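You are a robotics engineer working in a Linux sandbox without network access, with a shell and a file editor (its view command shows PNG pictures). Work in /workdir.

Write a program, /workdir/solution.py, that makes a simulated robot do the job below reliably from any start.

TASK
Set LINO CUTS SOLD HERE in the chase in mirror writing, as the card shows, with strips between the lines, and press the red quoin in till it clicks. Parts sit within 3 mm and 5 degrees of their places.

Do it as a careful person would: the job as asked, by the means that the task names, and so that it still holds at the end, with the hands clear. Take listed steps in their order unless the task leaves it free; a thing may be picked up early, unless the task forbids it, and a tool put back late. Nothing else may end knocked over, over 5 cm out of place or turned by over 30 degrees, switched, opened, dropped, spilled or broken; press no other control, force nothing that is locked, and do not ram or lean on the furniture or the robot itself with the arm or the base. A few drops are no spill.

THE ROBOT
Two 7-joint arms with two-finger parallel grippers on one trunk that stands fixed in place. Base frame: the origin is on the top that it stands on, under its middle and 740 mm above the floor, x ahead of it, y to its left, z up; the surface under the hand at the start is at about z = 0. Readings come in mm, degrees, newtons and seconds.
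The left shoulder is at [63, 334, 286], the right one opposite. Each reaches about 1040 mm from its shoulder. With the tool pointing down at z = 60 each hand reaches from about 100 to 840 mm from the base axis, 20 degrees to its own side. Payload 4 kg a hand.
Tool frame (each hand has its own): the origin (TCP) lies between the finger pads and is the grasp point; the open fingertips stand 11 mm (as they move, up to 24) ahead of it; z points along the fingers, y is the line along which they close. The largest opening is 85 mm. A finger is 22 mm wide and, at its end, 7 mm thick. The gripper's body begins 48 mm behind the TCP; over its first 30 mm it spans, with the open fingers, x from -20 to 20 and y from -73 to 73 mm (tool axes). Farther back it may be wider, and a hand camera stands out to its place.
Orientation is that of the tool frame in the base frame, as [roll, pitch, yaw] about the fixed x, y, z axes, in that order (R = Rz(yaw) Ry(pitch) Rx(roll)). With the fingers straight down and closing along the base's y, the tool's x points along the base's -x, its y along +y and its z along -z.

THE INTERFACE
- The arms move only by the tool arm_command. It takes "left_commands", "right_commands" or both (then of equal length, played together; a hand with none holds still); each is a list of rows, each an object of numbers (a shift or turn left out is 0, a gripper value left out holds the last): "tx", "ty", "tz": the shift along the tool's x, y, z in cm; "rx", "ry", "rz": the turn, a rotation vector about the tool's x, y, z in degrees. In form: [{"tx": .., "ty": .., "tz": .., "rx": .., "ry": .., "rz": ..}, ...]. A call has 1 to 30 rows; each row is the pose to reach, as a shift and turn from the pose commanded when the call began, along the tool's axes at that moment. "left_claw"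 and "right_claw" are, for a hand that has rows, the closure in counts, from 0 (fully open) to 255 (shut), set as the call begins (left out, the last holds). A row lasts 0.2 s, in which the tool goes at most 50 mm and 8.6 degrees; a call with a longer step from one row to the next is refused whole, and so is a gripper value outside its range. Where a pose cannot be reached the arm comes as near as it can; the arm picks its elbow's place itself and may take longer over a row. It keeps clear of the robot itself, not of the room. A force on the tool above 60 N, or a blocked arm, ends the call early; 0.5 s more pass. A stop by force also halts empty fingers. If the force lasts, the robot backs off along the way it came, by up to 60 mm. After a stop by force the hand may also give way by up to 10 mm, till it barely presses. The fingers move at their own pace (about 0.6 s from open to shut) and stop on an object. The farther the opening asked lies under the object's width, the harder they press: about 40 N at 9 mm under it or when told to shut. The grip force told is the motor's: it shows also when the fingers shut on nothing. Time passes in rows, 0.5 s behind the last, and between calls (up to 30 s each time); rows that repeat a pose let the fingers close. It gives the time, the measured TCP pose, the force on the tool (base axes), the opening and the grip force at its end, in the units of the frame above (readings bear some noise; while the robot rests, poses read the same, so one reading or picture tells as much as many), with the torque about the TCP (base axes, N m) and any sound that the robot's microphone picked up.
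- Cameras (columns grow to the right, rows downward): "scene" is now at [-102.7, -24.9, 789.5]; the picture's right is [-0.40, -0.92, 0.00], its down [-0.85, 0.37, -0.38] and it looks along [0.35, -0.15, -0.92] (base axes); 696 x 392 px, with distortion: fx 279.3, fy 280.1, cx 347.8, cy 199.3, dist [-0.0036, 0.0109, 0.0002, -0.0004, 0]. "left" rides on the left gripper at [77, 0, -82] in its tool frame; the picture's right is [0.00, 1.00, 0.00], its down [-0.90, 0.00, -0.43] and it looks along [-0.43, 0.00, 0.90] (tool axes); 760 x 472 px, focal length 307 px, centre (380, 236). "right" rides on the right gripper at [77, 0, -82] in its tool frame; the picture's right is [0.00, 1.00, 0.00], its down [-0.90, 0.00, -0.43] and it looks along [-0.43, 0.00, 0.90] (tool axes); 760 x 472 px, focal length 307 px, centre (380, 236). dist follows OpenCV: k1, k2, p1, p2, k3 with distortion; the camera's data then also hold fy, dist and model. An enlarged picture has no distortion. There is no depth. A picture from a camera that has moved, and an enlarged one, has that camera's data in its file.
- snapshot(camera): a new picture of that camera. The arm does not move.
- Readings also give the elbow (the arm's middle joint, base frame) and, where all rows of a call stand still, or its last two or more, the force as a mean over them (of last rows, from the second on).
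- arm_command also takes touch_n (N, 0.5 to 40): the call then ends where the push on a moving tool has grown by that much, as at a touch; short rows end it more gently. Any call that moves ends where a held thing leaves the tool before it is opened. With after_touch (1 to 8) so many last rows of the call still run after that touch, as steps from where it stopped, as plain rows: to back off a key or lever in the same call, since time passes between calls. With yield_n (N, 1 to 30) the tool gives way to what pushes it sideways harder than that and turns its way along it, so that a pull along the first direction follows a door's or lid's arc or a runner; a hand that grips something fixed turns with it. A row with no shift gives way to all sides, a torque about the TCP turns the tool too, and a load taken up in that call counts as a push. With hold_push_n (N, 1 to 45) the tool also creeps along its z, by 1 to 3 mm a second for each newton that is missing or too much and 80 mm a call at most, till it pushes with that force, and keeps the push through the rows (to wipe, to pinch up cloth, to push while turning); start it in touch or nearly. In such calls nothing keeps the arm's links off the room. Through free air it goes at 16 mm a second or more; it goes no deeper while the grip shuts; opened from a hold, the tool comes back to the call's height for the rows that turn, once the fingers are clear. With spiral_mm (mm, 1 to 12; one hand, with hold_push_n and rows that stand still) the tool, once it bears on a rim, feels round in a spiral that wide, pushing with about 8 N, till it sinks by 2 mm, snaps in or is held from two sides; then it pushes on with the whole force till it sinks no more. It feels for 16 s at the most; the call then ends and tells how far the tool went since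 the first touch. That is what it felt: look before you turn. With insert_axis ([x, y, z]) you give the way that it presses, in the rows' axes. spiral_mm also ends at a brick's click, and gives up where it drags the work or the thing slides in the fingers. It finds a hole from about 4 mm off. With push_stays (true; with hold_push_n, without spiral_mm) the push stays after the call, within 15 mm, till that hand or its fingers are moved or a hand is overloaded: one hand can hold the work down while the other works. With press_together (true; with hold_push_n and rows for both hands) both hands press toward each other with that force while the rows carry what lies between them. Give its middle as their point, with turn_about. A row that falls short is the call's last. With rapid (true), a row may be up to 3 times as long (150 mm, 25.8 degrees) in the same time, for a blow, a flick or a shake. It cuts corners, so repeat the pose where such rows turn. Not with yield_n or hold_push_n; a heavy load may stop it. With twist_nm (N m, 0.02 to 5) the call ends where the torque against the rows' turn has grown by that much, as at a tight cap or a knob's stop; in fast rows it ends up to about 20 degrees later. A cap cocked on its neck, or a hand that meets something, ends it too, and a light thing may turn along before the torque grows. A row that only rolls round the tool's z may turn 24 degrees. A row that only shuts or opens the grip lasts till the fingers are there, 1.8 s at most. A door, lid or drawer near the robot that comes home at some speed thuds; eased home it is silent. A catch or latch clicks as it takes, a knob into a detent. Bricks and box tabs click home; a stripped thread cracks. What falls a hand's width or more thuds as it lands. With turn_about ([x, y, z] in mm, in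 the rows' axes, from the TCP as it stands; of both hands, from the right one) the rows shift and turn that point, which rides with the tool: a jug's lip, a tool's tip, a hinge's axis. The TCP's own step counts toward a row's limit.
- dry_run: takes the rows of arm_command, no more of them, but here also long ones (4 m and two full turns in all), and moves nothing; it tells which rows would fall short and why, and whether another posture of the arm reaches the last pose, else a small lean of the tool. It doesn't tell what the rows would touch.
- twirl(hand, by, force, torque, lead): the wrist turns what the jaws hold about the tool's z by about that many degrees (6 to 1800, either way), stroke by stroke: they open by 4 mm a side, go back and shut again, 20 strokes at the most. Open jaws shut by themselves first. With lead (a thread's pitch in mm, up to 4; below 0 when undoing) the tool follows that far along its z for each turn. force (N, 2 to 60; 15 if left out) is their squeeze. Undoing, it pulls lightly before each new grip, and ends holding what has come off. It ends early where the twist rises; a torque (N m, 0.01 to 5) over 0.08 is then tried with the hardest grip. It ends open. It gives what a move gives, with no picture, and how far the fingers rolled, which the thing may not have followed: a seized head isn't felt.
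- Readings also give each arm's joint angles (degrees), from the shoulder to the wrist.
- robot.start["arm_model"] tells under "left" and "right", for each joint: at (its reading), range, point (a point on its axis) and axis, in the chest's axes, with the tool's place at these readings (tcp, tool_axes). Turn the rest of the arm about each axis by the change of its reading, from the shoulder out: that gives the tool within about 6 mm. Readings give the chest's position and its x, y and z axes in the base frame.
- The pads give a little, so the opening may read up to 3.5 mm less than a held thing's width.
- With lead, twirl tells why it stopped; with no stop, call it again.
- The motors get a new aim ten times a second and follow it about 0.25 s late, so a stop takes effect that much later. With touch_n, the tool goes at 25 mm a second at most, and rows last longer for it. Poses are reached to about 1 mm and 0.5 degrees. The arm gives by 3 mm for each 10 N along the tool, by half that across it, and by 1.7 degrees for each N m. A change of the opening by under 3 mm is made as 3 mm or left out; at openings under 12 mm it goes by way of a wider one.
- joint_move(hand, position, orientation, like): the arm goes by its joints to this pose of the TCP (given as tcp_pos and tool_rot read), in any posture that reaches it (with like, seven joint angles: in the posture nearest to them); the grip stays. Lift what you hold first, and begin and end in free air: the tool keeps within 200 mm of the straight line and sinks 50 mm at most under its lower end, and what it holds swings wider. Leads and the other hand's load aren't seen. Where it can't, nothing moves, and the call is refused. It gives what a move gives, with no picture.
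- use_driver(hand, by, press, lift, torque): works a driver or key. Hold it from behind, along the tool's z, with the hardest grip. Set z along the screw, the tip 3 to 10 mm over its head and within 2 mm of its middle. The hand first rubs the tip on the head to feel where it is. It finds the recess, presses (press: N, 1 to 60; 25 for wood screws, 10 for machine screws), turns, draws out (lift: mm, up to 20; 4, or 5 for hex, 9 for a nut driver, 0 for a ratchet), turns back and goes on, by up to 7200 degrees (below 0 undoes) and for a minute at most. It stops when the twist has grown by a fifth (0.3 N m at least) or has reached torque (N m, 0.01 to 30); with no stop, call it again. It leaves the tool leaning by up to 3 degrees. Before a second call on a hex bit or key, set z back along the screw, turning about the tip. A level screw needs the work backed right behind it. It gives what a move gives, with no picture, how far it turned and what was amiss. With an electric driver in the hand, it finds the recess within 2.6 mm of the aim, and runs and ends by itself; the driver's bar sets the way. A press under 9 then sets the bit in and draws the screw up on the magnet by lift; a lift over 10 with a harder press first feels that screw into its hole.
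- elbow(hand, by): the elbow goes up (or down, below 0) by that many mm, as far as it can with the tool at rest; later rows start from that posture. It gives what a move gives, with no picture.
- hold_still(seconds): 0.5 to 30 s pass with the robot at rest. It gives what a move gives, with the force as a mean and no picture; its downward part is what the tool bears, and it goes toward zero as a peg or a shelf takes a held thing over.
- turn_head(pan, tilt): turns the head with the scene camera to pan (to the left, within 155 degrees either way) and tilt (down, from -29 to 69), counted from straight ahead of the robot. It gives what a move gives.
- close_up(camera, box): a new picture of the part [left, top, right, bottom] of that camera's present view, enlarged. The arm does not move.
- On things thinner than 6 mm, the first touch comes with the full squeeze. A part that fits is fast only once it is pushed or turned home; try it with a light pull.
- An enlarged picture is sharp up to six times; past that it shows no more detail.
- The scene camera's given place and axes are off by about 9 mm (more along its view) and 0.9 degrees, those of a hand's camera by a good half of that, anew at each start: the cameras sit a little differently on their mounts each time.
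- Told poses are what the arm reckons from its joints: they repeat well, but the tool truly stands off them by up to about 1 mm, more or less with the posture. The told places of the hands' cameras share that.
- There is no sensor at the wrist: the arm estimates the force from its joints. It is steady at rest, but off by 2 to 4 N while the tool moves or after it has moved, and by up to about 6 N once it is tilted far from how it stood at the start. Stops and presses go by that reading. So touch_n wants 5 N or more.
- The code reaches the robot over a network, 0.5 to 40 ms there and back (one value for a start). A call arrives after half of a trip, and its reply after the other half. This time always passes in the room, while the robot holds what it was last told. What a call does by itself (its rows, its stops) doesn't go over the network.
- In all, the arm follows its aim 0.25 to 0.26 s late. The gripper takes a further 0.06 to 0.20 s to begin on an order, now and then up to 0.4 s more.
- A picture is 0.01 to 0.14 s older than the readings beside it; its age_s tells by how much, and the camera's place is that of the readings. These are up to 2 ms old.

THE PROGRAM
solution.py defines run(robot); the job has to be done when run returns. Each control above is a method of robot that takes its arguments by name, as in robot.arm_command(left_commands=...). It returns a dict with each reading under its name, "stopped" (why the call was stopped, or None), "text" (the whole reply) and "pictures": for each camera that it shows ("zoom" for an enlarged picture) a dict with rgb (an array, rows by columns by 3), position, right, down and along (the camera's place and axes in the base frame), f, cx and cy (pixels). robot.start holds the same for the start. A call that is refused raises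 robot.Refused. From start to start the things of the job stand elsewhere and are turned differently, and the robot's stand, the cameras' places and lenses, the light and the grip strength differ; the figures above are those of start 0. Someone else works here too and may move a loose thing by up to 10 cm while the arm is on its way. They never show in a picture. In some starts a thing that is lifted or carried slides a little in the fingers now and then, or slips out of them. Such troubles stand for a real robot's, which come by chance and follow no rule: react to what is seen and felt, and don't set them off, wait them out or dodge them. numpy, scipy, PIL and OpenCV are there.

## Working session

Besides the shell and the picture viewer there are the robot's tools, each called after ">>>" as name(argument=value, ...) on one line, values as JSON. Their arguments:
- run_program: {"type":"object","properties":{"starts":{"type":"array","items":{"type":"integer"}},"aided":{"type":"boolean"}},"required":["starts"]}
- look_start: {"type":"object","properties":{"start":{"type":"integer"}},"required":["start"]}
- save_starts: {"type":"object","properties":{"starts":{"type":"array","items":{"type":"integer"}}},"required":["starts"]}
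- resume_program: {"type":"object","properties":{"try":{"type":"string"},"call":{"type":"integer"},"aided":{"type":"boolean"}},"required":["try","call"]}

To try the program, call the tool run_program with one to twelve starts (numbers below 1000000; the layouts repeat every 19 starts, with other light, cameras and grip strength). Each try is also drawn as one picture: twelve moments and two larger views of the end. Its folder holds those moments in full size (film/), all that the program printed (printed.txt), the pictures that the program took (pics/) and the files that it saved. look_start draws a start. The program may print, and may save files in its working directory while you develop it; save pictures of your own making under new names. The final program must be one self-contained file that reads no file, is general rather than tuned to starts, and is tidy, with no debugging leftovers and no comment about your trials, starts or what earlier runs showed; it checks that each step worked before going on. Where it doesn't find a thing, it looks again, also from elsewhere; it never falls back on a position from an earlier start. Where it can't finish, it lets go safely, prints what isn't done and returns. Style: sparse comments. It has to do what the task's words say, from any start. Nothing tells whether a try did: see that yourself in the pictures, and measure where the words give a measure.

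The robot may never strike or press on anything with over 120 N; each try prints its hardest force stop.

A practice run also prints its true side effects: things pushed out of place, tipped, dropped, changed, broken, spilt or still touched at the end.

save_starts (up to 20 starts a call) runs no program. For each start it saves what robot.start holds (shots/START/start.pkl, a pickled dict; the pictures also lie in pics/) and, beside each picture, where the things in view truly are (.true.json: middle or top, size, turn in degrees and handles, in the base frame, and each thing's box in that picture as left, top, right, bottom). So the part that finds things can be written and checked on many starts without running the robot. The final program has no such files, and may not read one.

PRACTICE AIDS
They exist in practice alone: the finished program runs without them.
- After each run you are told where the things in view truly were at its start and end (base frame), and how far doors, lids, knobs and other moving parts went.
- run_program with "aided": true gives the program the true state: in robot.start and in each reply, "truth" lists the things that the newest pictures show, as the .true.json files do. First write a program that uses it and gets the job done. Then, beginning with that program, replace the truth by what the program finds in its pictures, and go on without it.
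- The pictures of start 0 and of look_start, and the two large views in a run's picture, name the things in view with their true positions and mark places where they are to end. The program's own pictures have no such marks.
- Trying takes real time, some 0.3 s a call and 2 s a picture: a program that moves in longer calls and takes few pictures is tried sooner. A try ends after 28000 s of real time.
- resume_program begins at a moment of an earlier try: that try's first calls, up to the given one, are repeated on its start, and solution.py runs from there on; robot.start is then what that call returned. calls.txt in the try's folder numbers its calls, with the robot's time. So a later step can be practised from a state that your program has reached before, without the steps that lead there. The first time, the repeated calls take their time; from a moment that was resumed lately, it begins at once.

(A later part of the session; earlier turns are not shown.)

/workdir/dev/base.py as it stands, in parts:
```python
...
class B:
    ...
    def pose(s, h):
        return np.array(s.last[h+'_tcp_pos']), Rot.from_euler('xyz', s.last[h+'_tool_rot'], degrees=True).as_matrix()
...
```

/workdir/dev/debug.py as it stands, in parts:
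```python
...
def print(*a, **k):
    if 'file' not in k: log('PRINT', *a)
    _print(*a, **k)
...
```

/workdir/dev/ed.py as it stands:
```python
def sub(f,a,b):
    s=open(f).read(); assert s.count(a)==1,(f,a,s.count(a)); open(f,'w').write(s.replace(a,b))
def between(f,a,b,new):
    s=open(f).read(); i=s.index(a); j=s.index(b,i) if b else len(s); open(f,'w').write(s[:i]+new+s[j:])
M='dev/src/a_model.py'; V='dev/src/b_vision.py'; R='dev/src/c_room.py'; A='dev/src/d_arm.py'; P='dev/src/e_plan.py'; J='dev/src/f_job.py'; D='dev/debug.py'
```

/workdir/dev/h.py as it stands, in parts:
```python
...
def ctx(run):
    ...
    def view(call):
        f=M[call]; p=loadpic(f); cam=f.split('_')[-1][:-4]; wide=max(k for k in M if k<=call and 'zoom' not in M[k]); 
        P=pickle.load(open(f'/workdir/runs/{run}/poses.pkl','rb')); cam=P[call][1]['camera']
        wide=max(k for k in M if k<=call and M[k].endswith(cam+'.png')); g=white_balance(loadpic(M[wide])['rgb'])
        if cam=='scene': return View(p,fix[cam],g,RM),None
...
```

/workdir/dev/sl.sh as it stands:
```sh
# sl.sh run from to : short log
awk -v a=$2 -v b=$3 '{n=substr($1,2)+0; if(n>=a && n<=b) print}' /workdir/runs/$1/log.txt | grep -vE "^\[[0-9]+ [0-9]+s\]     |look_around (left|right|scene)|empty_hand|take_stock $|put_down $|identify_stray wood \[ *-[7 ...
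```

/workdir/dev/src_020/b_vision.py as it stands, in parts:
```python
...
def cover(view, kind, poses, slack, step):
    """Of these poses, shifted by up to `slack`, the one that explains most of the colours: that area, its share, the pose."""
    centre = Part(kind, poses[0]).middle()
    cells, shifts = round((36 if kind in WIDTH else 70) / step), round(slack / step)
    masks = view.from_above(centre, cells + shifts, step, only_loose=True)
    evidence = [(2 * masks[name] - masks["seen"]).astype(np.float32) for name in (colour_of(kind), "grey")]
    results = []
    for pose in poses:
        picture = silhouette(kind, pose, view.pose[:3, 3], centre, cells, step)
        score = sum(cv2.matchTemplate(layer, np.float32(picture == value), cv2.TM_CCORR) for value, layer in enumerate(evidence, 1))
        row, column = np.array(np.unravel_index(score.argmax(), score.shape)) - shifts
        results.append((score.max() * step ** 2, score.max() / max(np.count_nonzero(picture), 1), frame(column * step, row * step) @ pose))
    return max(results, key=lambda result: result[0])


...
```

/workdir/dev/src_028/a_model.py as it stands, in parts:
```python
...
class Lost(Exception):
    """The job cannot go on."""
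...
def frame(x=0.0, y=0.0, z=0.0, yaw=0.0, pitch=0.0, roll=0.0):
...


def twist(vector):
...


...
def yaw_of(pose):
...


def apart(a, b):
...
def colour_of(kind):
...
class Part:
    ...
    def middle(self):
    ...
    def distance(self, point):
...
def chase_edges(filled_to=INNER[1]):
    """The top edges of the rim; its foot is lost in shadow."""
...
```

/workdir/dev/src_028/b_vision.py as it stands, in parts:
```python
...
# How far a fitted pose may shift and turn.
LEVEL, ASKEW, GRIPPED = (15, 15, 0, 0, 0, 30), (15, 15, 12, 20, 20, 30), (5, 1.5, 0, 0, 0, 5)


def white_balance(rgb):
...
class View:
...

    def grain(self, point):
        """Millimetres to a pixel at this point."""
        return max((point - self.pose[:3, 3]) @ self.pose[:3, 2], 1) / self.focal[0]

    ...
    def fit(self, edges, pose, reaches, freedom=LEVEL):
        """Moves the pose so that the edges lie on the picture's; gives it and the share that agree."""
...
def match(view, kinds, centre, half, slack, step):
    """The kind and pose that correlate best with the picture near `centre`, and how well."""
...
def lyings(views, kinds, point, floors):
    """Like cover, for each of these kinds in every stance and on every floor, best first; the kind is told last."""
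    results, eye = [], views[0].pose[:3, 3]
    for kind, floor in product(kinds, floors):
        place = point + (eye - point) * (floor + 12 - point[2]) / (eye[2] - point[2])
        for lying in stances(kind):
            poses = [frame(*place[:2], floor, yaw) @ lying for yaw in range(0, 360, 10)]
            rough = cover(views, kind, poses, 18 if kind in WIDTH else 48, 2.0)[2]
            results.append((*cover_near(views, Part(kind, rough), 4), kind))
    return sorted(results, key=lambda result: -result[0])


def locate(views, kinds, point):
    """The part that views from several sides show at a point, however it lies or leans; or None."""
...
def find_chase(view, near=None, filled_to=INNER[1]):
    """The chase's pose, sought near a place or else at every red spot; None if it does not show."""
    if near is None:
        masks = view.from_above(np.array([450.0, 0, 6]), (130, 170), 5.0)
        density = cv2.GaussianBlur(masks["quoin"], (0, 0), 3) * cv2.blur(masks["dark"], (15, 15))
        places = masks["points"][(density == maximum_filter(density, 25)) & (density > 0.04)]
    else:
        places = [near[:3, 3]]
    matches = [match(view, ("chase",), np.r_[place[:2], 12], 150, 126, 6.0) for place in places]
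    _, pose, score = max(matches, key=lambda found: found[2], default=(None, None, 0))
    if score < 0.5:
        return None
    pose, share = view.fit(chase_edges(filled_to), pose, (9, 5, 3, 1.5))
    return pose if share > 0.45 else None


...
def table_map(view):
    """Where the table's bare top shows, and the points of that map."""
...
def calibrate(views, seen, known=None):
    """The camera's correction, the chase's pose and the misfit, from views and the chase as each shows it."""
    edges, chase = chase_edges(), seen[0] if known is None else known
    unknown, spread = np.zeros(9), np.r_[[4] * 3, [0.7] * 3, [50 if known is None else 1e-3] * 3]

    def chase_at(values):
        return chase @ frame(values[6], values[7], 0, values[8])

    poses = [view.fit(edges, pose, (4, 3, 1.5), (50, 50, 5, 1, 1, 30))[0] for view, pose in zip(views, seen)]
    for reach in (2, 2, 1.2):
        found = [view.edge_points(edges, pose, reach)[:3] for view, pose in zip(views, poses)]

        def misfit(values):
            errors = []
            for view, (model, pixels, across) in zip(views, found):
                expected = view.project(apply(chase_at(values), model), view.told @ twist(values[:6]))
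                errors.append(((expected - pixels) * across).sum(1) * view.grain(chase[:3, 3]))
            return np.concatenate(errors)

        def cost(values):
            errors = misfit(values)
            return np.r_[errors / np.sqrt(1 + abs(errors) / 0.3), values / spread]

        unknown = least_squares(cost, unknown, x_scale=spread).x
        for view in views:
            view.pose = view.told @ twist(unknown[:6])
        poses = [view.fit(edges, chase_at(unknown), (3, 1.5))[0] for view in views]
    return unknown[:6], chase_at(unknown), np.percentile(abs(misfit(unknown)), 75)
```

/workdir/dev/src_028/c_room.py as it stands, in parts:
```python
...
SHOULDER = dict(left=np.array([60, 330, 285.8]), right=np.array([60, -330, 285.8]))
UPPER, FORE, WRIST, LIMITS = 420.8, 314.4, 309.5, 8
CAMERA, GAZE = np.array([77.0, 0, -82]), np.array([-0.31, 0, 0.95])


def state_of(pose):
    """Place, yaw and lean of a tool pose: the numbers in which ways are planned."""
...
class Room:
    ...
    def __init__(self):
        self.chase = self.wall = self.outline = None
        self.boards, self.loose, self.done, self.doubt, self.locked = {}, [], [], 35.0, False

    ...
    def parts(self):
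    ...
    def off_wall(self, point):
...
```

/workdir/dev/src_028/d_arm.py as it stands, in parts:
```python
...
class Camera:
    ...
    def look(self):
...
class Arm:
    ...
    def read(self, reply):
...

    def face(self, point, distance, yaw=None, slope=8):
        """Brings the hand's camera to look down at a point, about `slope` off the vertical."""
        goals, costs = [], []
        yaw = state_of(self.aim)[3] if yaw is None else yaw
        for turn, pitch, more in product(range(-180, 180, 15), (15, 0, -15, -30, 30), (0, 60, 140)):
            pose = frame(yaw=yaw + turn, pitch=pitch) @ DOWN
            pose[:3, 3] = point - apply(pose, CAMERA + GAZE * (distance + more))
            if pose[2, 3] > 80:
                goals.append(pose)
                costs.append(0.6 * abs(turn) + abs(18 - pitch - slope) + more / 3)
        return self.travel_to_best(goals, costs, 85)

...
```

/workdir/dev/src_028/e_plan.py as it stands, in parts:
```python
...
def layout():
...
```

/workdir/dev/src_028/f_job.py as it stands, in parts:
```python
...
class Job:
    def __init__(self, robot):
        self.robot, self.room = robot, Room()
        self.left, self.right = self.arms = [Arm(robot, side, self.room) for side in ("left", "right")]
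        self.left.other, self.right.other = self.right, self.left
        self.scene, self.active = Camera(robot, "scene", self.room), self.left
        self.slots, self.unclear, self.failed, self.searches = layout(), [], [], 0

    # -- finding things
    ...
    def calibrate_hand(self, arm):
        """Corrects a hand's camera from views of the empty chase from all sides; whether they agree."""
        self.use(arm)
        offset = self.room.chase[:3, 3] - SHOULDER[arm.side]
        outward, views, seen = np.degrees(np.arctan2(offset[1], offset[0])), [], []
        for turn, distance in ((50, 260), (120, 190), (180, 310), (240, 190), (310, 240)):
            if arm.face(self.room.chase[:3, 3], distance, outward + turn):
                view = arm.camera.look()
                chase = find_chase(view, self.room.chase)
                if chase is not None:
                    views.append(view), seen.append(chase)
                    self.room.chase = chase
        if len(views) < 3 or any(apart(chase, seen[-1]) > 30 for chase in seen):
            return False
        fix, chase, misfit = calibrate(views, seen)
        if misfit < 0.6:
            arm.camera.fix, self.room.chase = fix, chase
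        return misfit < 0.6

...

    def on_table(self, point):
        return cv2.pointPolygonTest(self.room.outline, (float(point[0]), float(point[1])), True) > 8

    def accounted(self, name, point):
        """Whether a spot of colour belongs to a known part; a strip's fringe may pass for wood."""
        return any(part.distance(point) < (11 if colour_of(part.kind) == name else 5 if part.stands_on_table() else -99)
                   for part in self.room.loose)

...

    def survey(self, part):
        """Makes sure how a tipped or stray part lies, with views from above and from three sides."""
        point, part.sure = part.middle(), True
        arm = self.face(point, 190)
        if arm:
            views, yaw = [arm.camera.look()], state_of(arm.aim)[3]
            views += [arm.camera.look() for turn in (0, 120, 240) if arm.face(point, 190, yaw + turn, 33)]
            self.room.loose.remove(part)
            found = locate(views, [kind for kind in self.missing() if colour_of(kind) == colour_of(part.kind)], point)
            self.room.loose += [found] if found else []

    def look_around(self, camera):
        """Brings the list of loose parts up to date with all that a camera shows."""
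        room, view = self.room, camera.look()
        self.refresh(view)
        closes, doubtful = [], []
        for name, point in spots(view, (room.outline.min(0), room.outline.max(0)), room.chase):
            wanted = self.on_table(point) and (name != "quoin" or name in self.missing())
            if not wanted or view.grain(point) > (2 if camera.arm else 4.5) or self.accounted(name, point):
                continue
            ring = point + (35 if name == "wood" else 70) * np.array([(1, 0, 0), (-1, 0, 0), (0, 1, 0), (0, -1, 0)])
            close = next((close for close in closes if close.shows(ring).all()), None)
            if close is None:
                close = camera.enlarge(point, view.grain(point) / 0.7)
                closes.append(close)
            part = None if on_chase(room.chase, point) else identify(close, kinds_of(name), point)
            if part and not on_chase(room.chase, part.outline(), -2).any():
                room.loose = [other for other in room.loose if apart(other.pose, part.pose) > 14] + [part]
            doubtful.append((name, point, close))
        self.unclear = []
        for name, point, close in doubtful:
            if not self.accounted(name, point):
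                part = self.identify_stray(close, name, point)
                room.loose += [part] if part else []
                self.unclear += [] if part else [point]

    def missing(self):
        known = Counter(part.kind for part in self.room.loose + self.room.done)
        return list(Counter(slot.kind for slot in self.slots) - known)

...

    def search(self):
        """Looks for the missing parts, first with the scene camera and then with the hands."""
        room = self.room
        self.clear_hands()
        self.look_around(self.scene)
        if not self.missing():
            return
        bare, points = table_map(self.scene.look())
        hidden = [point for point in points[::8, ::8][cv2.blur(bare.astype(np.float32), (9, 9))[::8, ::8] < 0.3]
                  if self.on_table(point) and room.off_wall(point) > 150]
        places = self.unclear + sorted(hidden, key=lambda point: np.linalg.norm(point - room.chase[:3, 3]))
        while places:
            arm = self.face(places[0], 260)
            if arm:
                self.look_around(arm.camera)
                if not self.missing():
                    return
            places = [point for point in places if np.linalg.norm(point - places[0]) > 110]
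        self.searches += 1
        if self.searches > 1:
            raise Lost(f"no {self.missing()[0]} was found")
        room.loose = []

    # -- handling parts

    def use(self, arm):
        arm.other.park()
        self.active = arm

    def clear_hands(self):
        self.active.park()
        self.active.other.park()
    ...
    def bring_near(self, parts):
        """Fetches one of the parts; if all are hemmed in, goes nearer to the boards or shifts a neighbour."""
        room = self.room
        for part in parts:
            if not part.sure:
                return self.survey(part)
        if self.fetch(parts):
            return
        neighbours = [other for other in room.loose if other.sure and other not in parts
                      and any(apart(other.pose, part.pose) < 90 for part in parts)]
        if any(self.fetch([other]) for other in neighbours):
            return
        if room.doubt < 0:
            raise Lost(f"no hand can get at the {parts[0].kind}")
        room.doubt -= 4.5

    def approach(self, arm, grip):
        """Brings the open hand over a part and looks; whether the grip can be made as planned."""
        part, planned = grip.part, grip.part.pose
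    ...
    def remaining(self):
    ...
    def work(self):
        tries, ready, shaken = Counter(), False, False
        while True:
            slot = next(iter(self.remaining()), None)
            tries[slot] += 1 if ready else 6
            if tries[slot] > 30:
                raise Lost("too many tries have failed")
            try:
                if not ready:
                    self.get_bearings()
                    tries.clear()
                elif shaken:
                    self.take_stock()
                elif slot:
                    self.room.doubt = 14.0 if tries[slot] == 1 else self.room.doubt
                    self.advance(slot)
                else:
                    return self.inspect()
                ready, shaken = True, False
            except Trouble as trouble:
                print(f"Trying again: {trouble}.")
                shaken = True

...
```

View /workdir/pics/a.png

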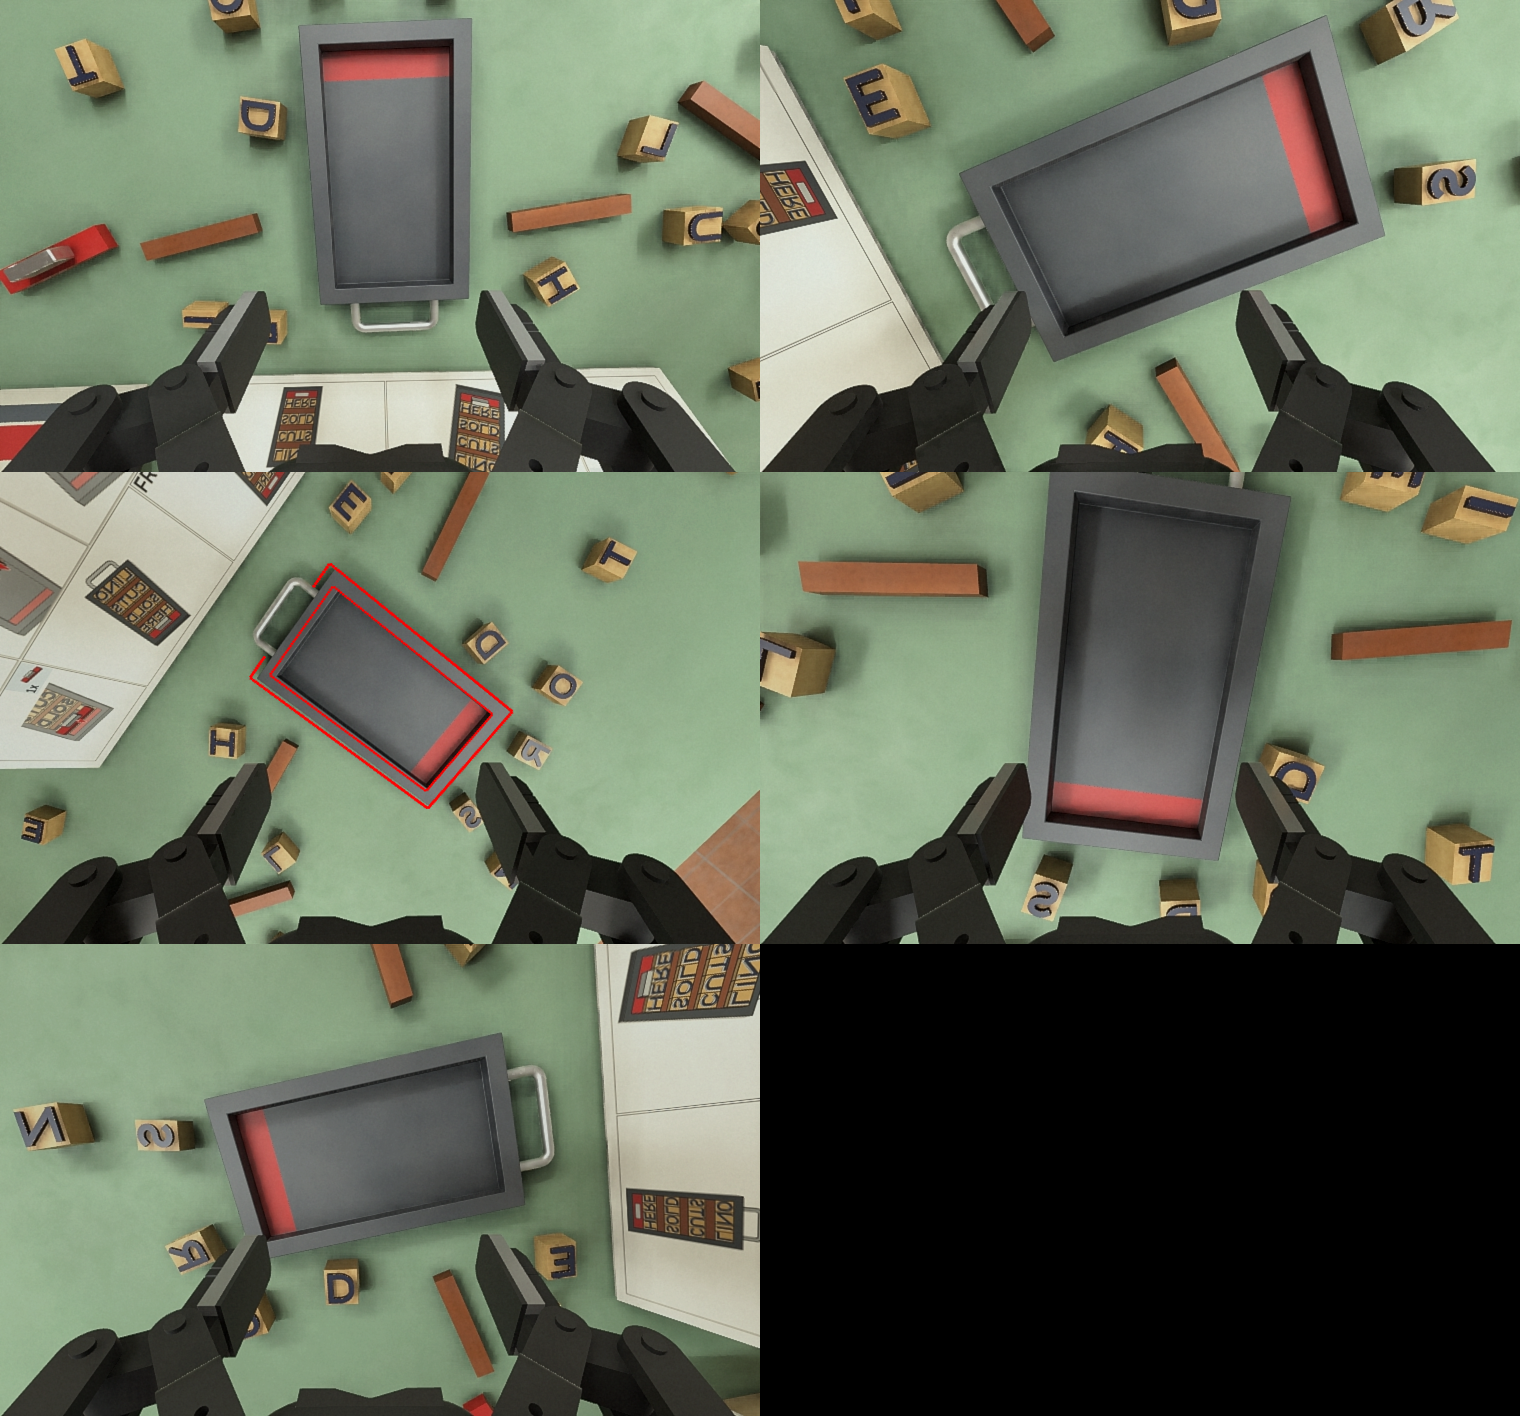

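```bash
cd /workdir; cat > /tmp/e6.py <<'EOF'
exec(open('/workdir/dev/ed.py').read())
sub(V,'''LEVEL, ASKEW, GRIPPED = (15, 15, 0, 0, 0, 30), (15, 15, 12, 20, 20, 30), (5, 1.5, 0, 0, 0, 5)
''','''LEVEL, ASKEW, GRIPPED = (15, 15, 0, 0, 0, 30), (15, 15, 12, 20, 20, 30), (5, 1.5, 0, 0, 0, 5)
UNCALIBRATED = (50, 50, 10, 1, 1, 30)
''')
sub(V,'''    pose, share = view.fit(chase_edges(filled_to), pose, (9, 5, 3, 1.5))
    return pose if share > 0.45 else None
''','''    pose, share = view.fit(chase_edges(filled_to), pose, (9, 9, 5, 3, 1.5), UNCALIBRATED)
    return frame(*view.at_height(pose[:3, 3], 0), yaw_of(pose)) if share > 0.45 else None
''')
sub(V,'''    def grain(self, point):''','''    def at_height(self, point, height):
        """Where the line of sight through a point has this height."""
        ray = self.pose[:3, 3] - point
        return point + ray * (height - point[2]) / ray[2]

    def grain(self, point):''')
sub(V,'''    results, eye = [], views[0].pose[:3, 3]
    for kind, floor in product(kinds, floors):
        place = point + (eye - point) * (floor + 12 - point[2]) / (eye[2] - point[2])
''','''    results = []
    for kind, floor in product(kinds, floors):
        place = views[0].at_height(point, floor + 12)
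''')
sub(V,'''view.fit(edges, pose, (4, 3, 1.5), (50, 50, 5, 1, 1, 30))[0]''','''view.fit(edges, pose, (9, 9, 5, 3, 1.5), UNCALIBRATED)[0]''')
EOF
python3 /tmp/e6.py; cat > dev/t58.py <<'EOF'
exec(open('/workdir/dev/h.py').read())
rng=np.random.default_rng(int(sys.argv[1]))
for d in sorted(glob.glob('/workdir/runs/028_*'))[int(sys.argv[1])::2]:
    run=d.split('/')[-1]; C=ctx(run); L=C['L']; a=None; last={}
    for l in L:
        if m:=re.match(r'\[(\d+) .*calibrate_hand (left|right)',l): a,side=int(m[1]),m[2]
        if m:=re.match(r'\[(\d+) .*calibrate_hand -> \[(.*?)\] \[(.*?)\] True',l): last[side]=(a,int(m[1]),np.array(m[2].split(),float))
    for side,(a,b,fix0) in last.items():
        C['fix'][side]=np.zeros(6); ks=[k for k in C['M'] if a<k<=b and side in C['M'][k]]; out=[]
        for want in (fix0,np.r_[rng.normal(size=2)*5,-15,rng.normal(size=3)*.6],np.r_[rng.normal(size=2)*5,15,rng.normal(size=3)*.6]):
            vs=[C['view'](k)[0] for k in ks]
            for v in vs: v.told=v.told@twist(fix0)@np.linalg.inv(twist(want)); v.pose=v.told
            seen=[find_chase(v,C['chase']) for v in vs]; ok=[i for i,s in enumerate(seen) if s is not None]
            if len(ok)<3: out.append(f'FAIL {len(ok)}'); continue
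            spread=max(apart(seen[i],seen[ok[-1]]) for i in ok)
            fix,ch,mis=calibrate([vs[i] for i in ok],[seen[i] for i in ok]); e=fix-want
            out.append(f'{len(ok)} sp{spread:.0f} m{mis:.2f} e{np.linalg.norm(e[:3]):.2f}/{np.linalg.norm(e[3:]):.2f}')
        print(run[4:],side,' | '.join(out),flush=True)
EOF
export OMP_NUM_THREADS=1; (timeout 560 python3 dev/t58.py 0 > /tmp/a.txt 2>&1 &  timeout 560 python3 dev/t58.py 1 > /tmp/b.txt 2>&1; wait); cat /tmp/a.txt /tmp/b.txt
```

```text
start100 left 5 sp20 m0.20 e0.17/0.42 | 5 sp9 m0.20 e0.18/0.42 | 5 sp14 m0.19 e0.19/0.42
start100 right 5 sp5 m0.37 e2.91/1.44 | 3 sp12 m0.28 e1.30/1.24 | 5 sp3 m0.39 e2.89/1.11
start102 left 5 sp7 m0.26 e0.12/0.15 | 5 sp13 m0.26 e0.17/0.04 | 5 sp2 m0.25 e0.11/0.13
start102 right 5 sp10 m0.22 e0.56/0.11 | 5 sp8 m0.21 e0.61/0.17 | 5 sp9 m0.22 e0.53/0.22
start104 right 5 sp9 m0.25 e0.65/0.14 | 5 sp10 m0.26 e0.69/0.32 | 5 sp11 m0.26 e0.65/0.63
start106 left 5 sp16 m0.36 e0.34/0.64 | 5 sp15 m0.37 e0.35/0.44 | 5 sp5 m0.36 e0.39/0.84
start106 right 5 sp8 m0.46 e1.43/0.41 | 5 sp25 m0.46 e1.45/0.46 | 5 sp13 m0.48 e1.38/1.32
start108 right 5 sp14 m0.27 e0.44/0.10 | 4 sp3 m0.28 e0.53/1.15 | 5 sp14 m0.27 e0.49/1.30
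start108 left 5 sp8 m0.21 e1.19/0.44 | 4 sp10 m0.21 e1.32/0.60 | 5 sp5 m0.21 e1.16/0.35
start110 left 5 sp17 m0.20 e0.24/0.38 | 5 sp16 m0.20 e0.28/0.08 | 5 sp9 m0.20 e0.28/0.58
start110 right 5 sp23 m0.25 e1.07/0.59 | 5 sp5 m0.25 e1.02/0.78 | 5 sp24 m0.25 e1.03/0.75
start101 left 5 sp17 m0.21 e0.58/0.27 | 5 sp4 m0.21 e0.55/0.27 | 5 sp9 m0.21 e0.59/0.17
start101 right 5 sp16 m0.39 e0.94/1.52 | 5 sp6 m0.40 e0.90/1.26 | 5 sp7 m0.39 e0.94/1.40
start103 left 5 sp13 m0.21 e0.30/1.18 | 5 sp13 m0.22 e0.34/0.19 | 5 sp17 m0.21 e0.32/1.05
start103 right 5 sp6 m0.29 e0.79/0.36 | 5 sp33 m0.29 e0.81/0.26 | 5 sp11 m0.29 e0.79/0.30
start105 left 5 sp17 m0.24 e0.17/0.34 | 5 sp20 m0.24 e0.21/0.50 | 5 sp9 m0.24 e0.19/0.39
start105 right 5 sp18 m0.30 e1.08/1.40 | 5 sp17 m0.30 e1.09/1.53 | 5 sp22 m0.30 e0.96/1.11
start107 right 5 sp8 m0.28 e1.16/0.74 | 5 sp8 m0.28 e1.20/0.83 | 5 sp13 m0.27 e1.17/0.81
start109 right 5 sp5 m0.25 e0.33/0.78 | 5 sp16 m0.25 e0.32/0.77 | 5 sp12 m0.25 e0.34/0.63
start96 left 5 sp11 m0.18 e0.18/0.24 | 5 sp16 m0.18 e0.12/0.19 | 5 sp10 m0.18 e0.16/0.26
```

```bash
cd /workdir; sed -e "s#exec(open('/workdir/dev/h.py').read())#exec(open('/workdir/dev/h.py').read().replace(\"open('/workdir/dev/lib.py').read()\",\"open('/workdir/dev/lib.py').read().replace('dev/src/','dev/src_028/')\"))#" -e 's/for want in (fix0,.*/for want in (fix0,):/' dev/t58.py > dev/t59.py; export OMP_NUM_THREADS=1; (timeout 560 python3 dev/t59.py 0 > /tmp/a.txt 2>&1 &  timeout 560 python3 dev/t59.py 1 > /tmp/b.txt 2>&1; wait); cat /tmp/a.txt /tmp/b.txt; grep -m12 -E "elbow|     r " runs/028_start100/log.txt | tail -5 | cut -c1-200; python3 - <<'EOF'
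import json,glob
f=sorted(glob.glob('/workdir/runs/028_start100/pics/*right.json'))[2]; print(f,open(f).read()[:600])
EOF
```

```text
start100 left 3 sp19 m0.21 e0.31/0.49
start100 right 5 sp5 m0.37 e2.91/1.44
start102 left 5 sp7 m0.26 e0.12/0.15
start102 right 5 sp12 m0.22 e0.56/0.11
start104 right 5 sp9 m0.25 e0.65/0.14
start106 left 4 sp16 m0.41 e0.30/0.41
start106 right 5 sp9 m0.46 e1.43/0.41
start108 right 4 sp12 m0.18 e0.60/0.19
start108 left 5 sp9 m0.21 e1.19/0.44
start110 left 5 sp18 m0.20 e0.24/0.38
start110 right FAIL 2
start101 left 5 sp19 m0.21 e0.58/0.27
start101 right 5 sp16 m0.39 e0.94/1.52
start103 left 5 sp13 m0.21 e0.30/1.18
start103 right 4 sp9 m0.24 e0.49/0.36
start105 left 4 sp19 m0.18 e0.63/0.35
start105 right 4 sp18 m0.22 e1.29/0.69
start107 right 3 sp14 m0.24 e0.30/0.40
start109 right 5 sp4 m0.25 e0.33/0.78
start96 left 5 sp11 m0.18 e0.18/0.24
[36 94s]     r 10 {'right_claw': 1} [304.6, -325.5, 98.9] [-179.8, -0.1, 64.0] F [-0.1, -1.1, 2.1] gap 85.3 q [-30  20 -37 138  25  28  36] 
[37 94s]     elbow [-20  17 -24 139  15  27  47] [305.4, -326.5, 98.9] 
[39 97s]     r 14 {'right_claw': 1} [338.6, -338.8, 140.6] [-179.9, -14.9, 134.0] F [-1.0, -1.2, 1.3] gap 85.3 q [-49  29 -51 120  14  53 124] 
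[40 98s]     elbow [-17  20  -7 121  -8  52 150] [339.3, -338.8, 140.6] 
[42 104s]     r 15  [279.3, -469.7, 223.7] [-170.3, 2.3, 31.2] F [-0.9, -0.4, 0.7] gap 85.3 q [-20   7  16 117  -4  66  70] 
/workdir/runs/028_start100/pics/042_right.json {"position": [310.2, -323.1, 189.3], "right": [-0.9975, -0.0709, -0.0015], "down": [-0.07, 0.9805, 0.1839], "along": [-0.0116, 0.1836, -0.983], "f": 306.8, "cx": 380.0, "cy": 236.0, "age_s": 0.015}
```

```bash
cd /workdir; cat > /tmp/e7.py <<'EOF'
exec(open('/workdir/dev/ed.py').read())
sub(J,'''        if len(views) < 3 or any(apart(chase, seen[-1]) > 30 for chase in seen):
''','''        if len(views) < 3:
''')
sub(J,'''        self.slots, self.unclear, self.failed, self.searches = layout(), [], [], 0
''','''        self.slots, self.unclear, self.vain, self.failed, self.restarts = layout(), [], [], [], 0
''')
between(J,'    def on_table(self, point):','    def accounted(','''    def plausible(self, point):
        """Whether a point is on the table, within an arm's length, and not one that was surveyed in vain."""
        return (cv2.pointPolygonTest(self.room.outline, (float(point[0]), float(point[1])), True) > 8
                and any(np.linalg.norm(point - shoulder) < 1090 for shoulder in SHOULDER.values())
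                and all(np.linalg.norm(point - other) > 30 for other in self.vain))

''')
between(J,'    def survey(self, part):','    def look_around(','''    def survey(self, part):
        """Makes sure how a tipped or stray part lies, with views from above and from three sides."""
        point, views = part.middle(), []
        arm = self.face(point, 190)
        if arm:
            views, yaw = [arm.camera.look()], state_of(arm.aim)[3]
            views += [arm.camera.look() for turn in (0, 120, 240) if arm.face(point, 190, yaw + turn, 33)]
        self.room.loose.remove(part)
        kinds = [kind for kind in self.missing() if colour_of(kind) == colour_of(part.kind)]
        found = views and kinds and locate(views, kinds, point)
        if found:
            self.room.loose.append(found)
        else:
            self.vain.append(point)

''')
sub(J,'''            wanted = self.on_table(point) and (name != "quoin" or name in self.missing())
            if not wanted or view.grain(point) > (2 if camera.arm else 4.5) or self.accounted(name, point):
''','''            wanted = self.plausible(point) and (name != "quoin" or name in self.missing())
            if not wanted or view.grain(point) > (2 if camera.arm else 5.5) or self.accounted(name, point):
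''')
between(J,'    def missing(self):','    def face(self, point','''    def balance(self):
        """For each kind, how many more parts are needed than are known."""
        counts = Counter(slot.kind for slot in self.remaining())
        counts.subtract(part.kind for part in self.room.loose)
        return counts

    def missing(self):
        return list(+self.balance())

    def surplus(self):
        """The loose parts of which there seem to be too many, so that one may have been misread."""
        return [part for part in self.room.loose if self.balance()[part.kind] < 0]

''')
between(J,'    def search(self):','    # -- handling parts','''    def hiding_places(self):
        """Places on the table that the scene camera does not see, those near the chase first."""
        bare, points = table_map(self.scene.look())
        hidden = points[::8, ::8][cv2.blur(bare.astype(np.float32), (9, 9))[::8, ::8] < 0.3]
        hidden = [point for point in hidden if self.plausible(point) and self.room.off_wall(point) > 150]
        return sorted(hidden, key=lambda point: np.linalg.norm(point - self.room.chase[:3, 3]))

    def search(self):
        """Looks for the missing parts, first with the scene camera and then with the hands."""
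        self.clear_hands()
        self.look_around(self.scene)
        places, visited = self.unclear + self.hiding_places() if self.missing() else [], []
        while self.missing():
            left = [point for point in [part.middle() for part in self.surplus()] + places
                    if all(np.linalg.norm(point - other) > 110 for other in visited)]
            if not left:
                return self.start_over(f"no {self.missing()[0]} was found")
            visited.append(left[0])
            arm = self.face(left[0], 260)
            if arm:
                doubted = [part for part in self.surplus() if part.distance(left[0]) < 110]
                self.room.loose = [part for part in self.room.loose if part not in doubted]
                self.look_around(arm.camera)

    def start_over(self, reason):
        """Forgets all that is known of the loose parts, unless that has not helped before."""
        self.restarts += 1
        if self.restarts > 2:
            raise Lost(reason)
        self.room.loose, self.vain, self.room.doubt = [], [], DOUBT

''')
sub(J,'''        if room.doubt < 0:
            raise Lost(f"no hand can get at the {parts[0].kind}")
        room.doubt -= 4.5
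''','''        room.doubt -= 4.5
        if room.doubt < -5:
            self.start_over(f"no hand can get at the {parts[0].kind}")
''')
sub(J,'self.room.doubt = 14.0 if tries[slot] == 1 else self.room.doubt','self.room.doubt = DOUBT if tries[slot] == 1 else self.room.doubt')
sub(R,'''UPPER, FORE, WRIST, LIMITS = 420.8, 314.4, 309.5, 8
''','''UPPER, FORE, WRIST, LIMITS = 420.8, 314.4, 309.5, 8
# The room that is left to the wall and the boards, before and after the cameras are calibrated.
FIRST_DOUBT, DOUBT = 35.0, 14.0
''')
sub(R,'[], [], 35.0, False','[], [], FIRST_DOUBT, False')
EOF
python3 /tmp/e7.py; grep -n "on_table(\|searches" dev/src/*.py dev/debug.py | grep -v stands_on; bash dev/sl.sh 028_start96 0 900 220 | grep -B6 -A12 "no free way"; echo; bash dev/sl.sh 028_start102 0 900 220 | grep -B5 -A6 "does not sit well"
```

```text
138 place strip
139 HELD first strip [-0.32 0.46 0. 0. -0. -0.05] [0.83]
143 HELD later strip [-0.09 0.01 0.25 -0.01 -0.05 -0.08] [1.0, 1.0, 1.0, 0.91, 0.85, 0.35, 0.34, 0.33]
152 SET strip [ 0. -0. -0.] 0 
152 fetch C
155 approach left C [ 68.1 205.2 0. 103.6] tool [ 53. 202. 28. 14. 9. -39.] open 49
155 PRINT Trying again: the left hand finds no free way.
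157 look_around -> 15 quoin(370,-299,34,z11,s90) unclear []
160 SET strip [ 0. -0. 0.] 0 
161 look_around -> 15 quoin(370,-299,34,z11,s90) unclear []
161 take_stock -> done 5
161 fetch C
164 approach left C [ 68.1 205.2 0. 103.6] tool [ 74. 195. 30. 118. 27. 14.] open 54
173 approach -> True [ 64.6 204.4 0. 102.7] slant 0.0
188 put_down -> [350. -25. 0. 0.] slant 0
188 approach left C [350. -25. 0. 0.] tool [349. -25. 37. 0. 0. 0.] open 54
193 approach -> False [353.3 -23.6 0. 13.7] slant 0.0
193 approach left C [353.3 -23.6 0. 13.7] tool [352. -24. 37. 14. -0. 0.] open 54
195 approach -> True [353. -23.7 0. 13.3] slant 0.0

150 SET O [-0.91 -0.45 -0.07] 0.63 
150 approach right strip [431.1 1.9 -0. 89.1] tool [431. 2. 29. 89. 0. -0.] open 40
156 approach -> True [428.6 0.1 0. 89. ] slant 0.0
159 place strip
160 HELD first strip [ 0. 0. 0. -0. -0. -0.] [0.28]
160 PRINT Trying again: the strip does not sit well in the fingers.
170 put_down -> [275. -50. 0. -60.] slant 0
178 identify_stray wood [371. 401. 12.]
178 look_around -> 16 quoin(357,-316,-8,z11,s90) unclear [[371.0, 401.0]]
184 SET L [-0.37 0.71 0.32] 0.54 
184 SET I [-0.07 0.69 0.57] 0.93 
184 SET N [-0.21 0.97 0.56] 0.8 
```

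```bash
cd /workdir; ls; ls dev dev/src runs | head -150; awk 'length>120' dev/src/*.py; wc -l dev/src/*.py
```

```text
dev
pics
runs
shots
solution.py
start0
dev:
base.py
build.py
col.py
debug.py
drops.py
ed.py
ends.py
fit0.py
fit1.py
fit2.py
gl.py
h.py
lib.py
m.py
mean.pkl
mock.py
mockall.sh
oldworld
oldworld2
p.py
quoins.pkl
sl.sh
src
src_015
src_016
src_018
src_019
src_020
src_021
src_022pre
src_027
src_028
stats.py
t1.py
t10.py
t11.py
t12.py
t13.py
t14.py
t15.py
t16.py
t2.py
t20.py
t21.py
t22.py
t23.py
t24.py
t25.py
t26.py
t27.py
t28.py
t29.py
t3.py
t30.py
t31.py
t32.py
t33.py
t4.py
t40.py
t41.py
t42.py
t43.py
t44.py
t45.py
t46.py
t47.py
t48.py
t5.py
t50.py
t51.py
t52.py
t53.py
t54.py
t55.py
t56.py
t57.py
t58.py
t59.py
t6.py
t7.py
t8.py
t9.py
v1_debug.py
world0.pkl
world1.pkl
world10.pkl
world11.pkl
world12.pkl
world13.pkl
world14.pkl
world15.pkl
world16.pkl
world17.pkl
world18.pkl
world2.pkl
world3.pkl
world4.pkl
world5.pkl
world6.pkl
world7.pkl
world8.pkl
world9.pkl

dev/src:
a_model.py
b_vision.py
c_room.py
d_arm.py
e_plan.py
f_job.py

runs:
002_start1
003_start6
004_start6
005_start6
006_start6
007_start6
008_start6
009_start6
010_start6
011_start0
011_start1
011_start2
011_start5
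012_start2
012_start6
013_start12
013_start17
013_start9
014_start0
015_start0
015_start1
015_start2
015_start5
016_start0
016_start1
016_start13
016_start17
016_start2
016_start3
016_start7
016_start9
017_start0
018_start10
018_start11
018_start12
018_start14
018_start15
  304 dev/src/a_model.py
  472 dev/src/b_vision.py
  147 dev/src/c_room.py
  280 dev/src/d_arm.py
  135 dev/src/e_plan.py
  587 dev/src/f_job.py
 1925 total
```

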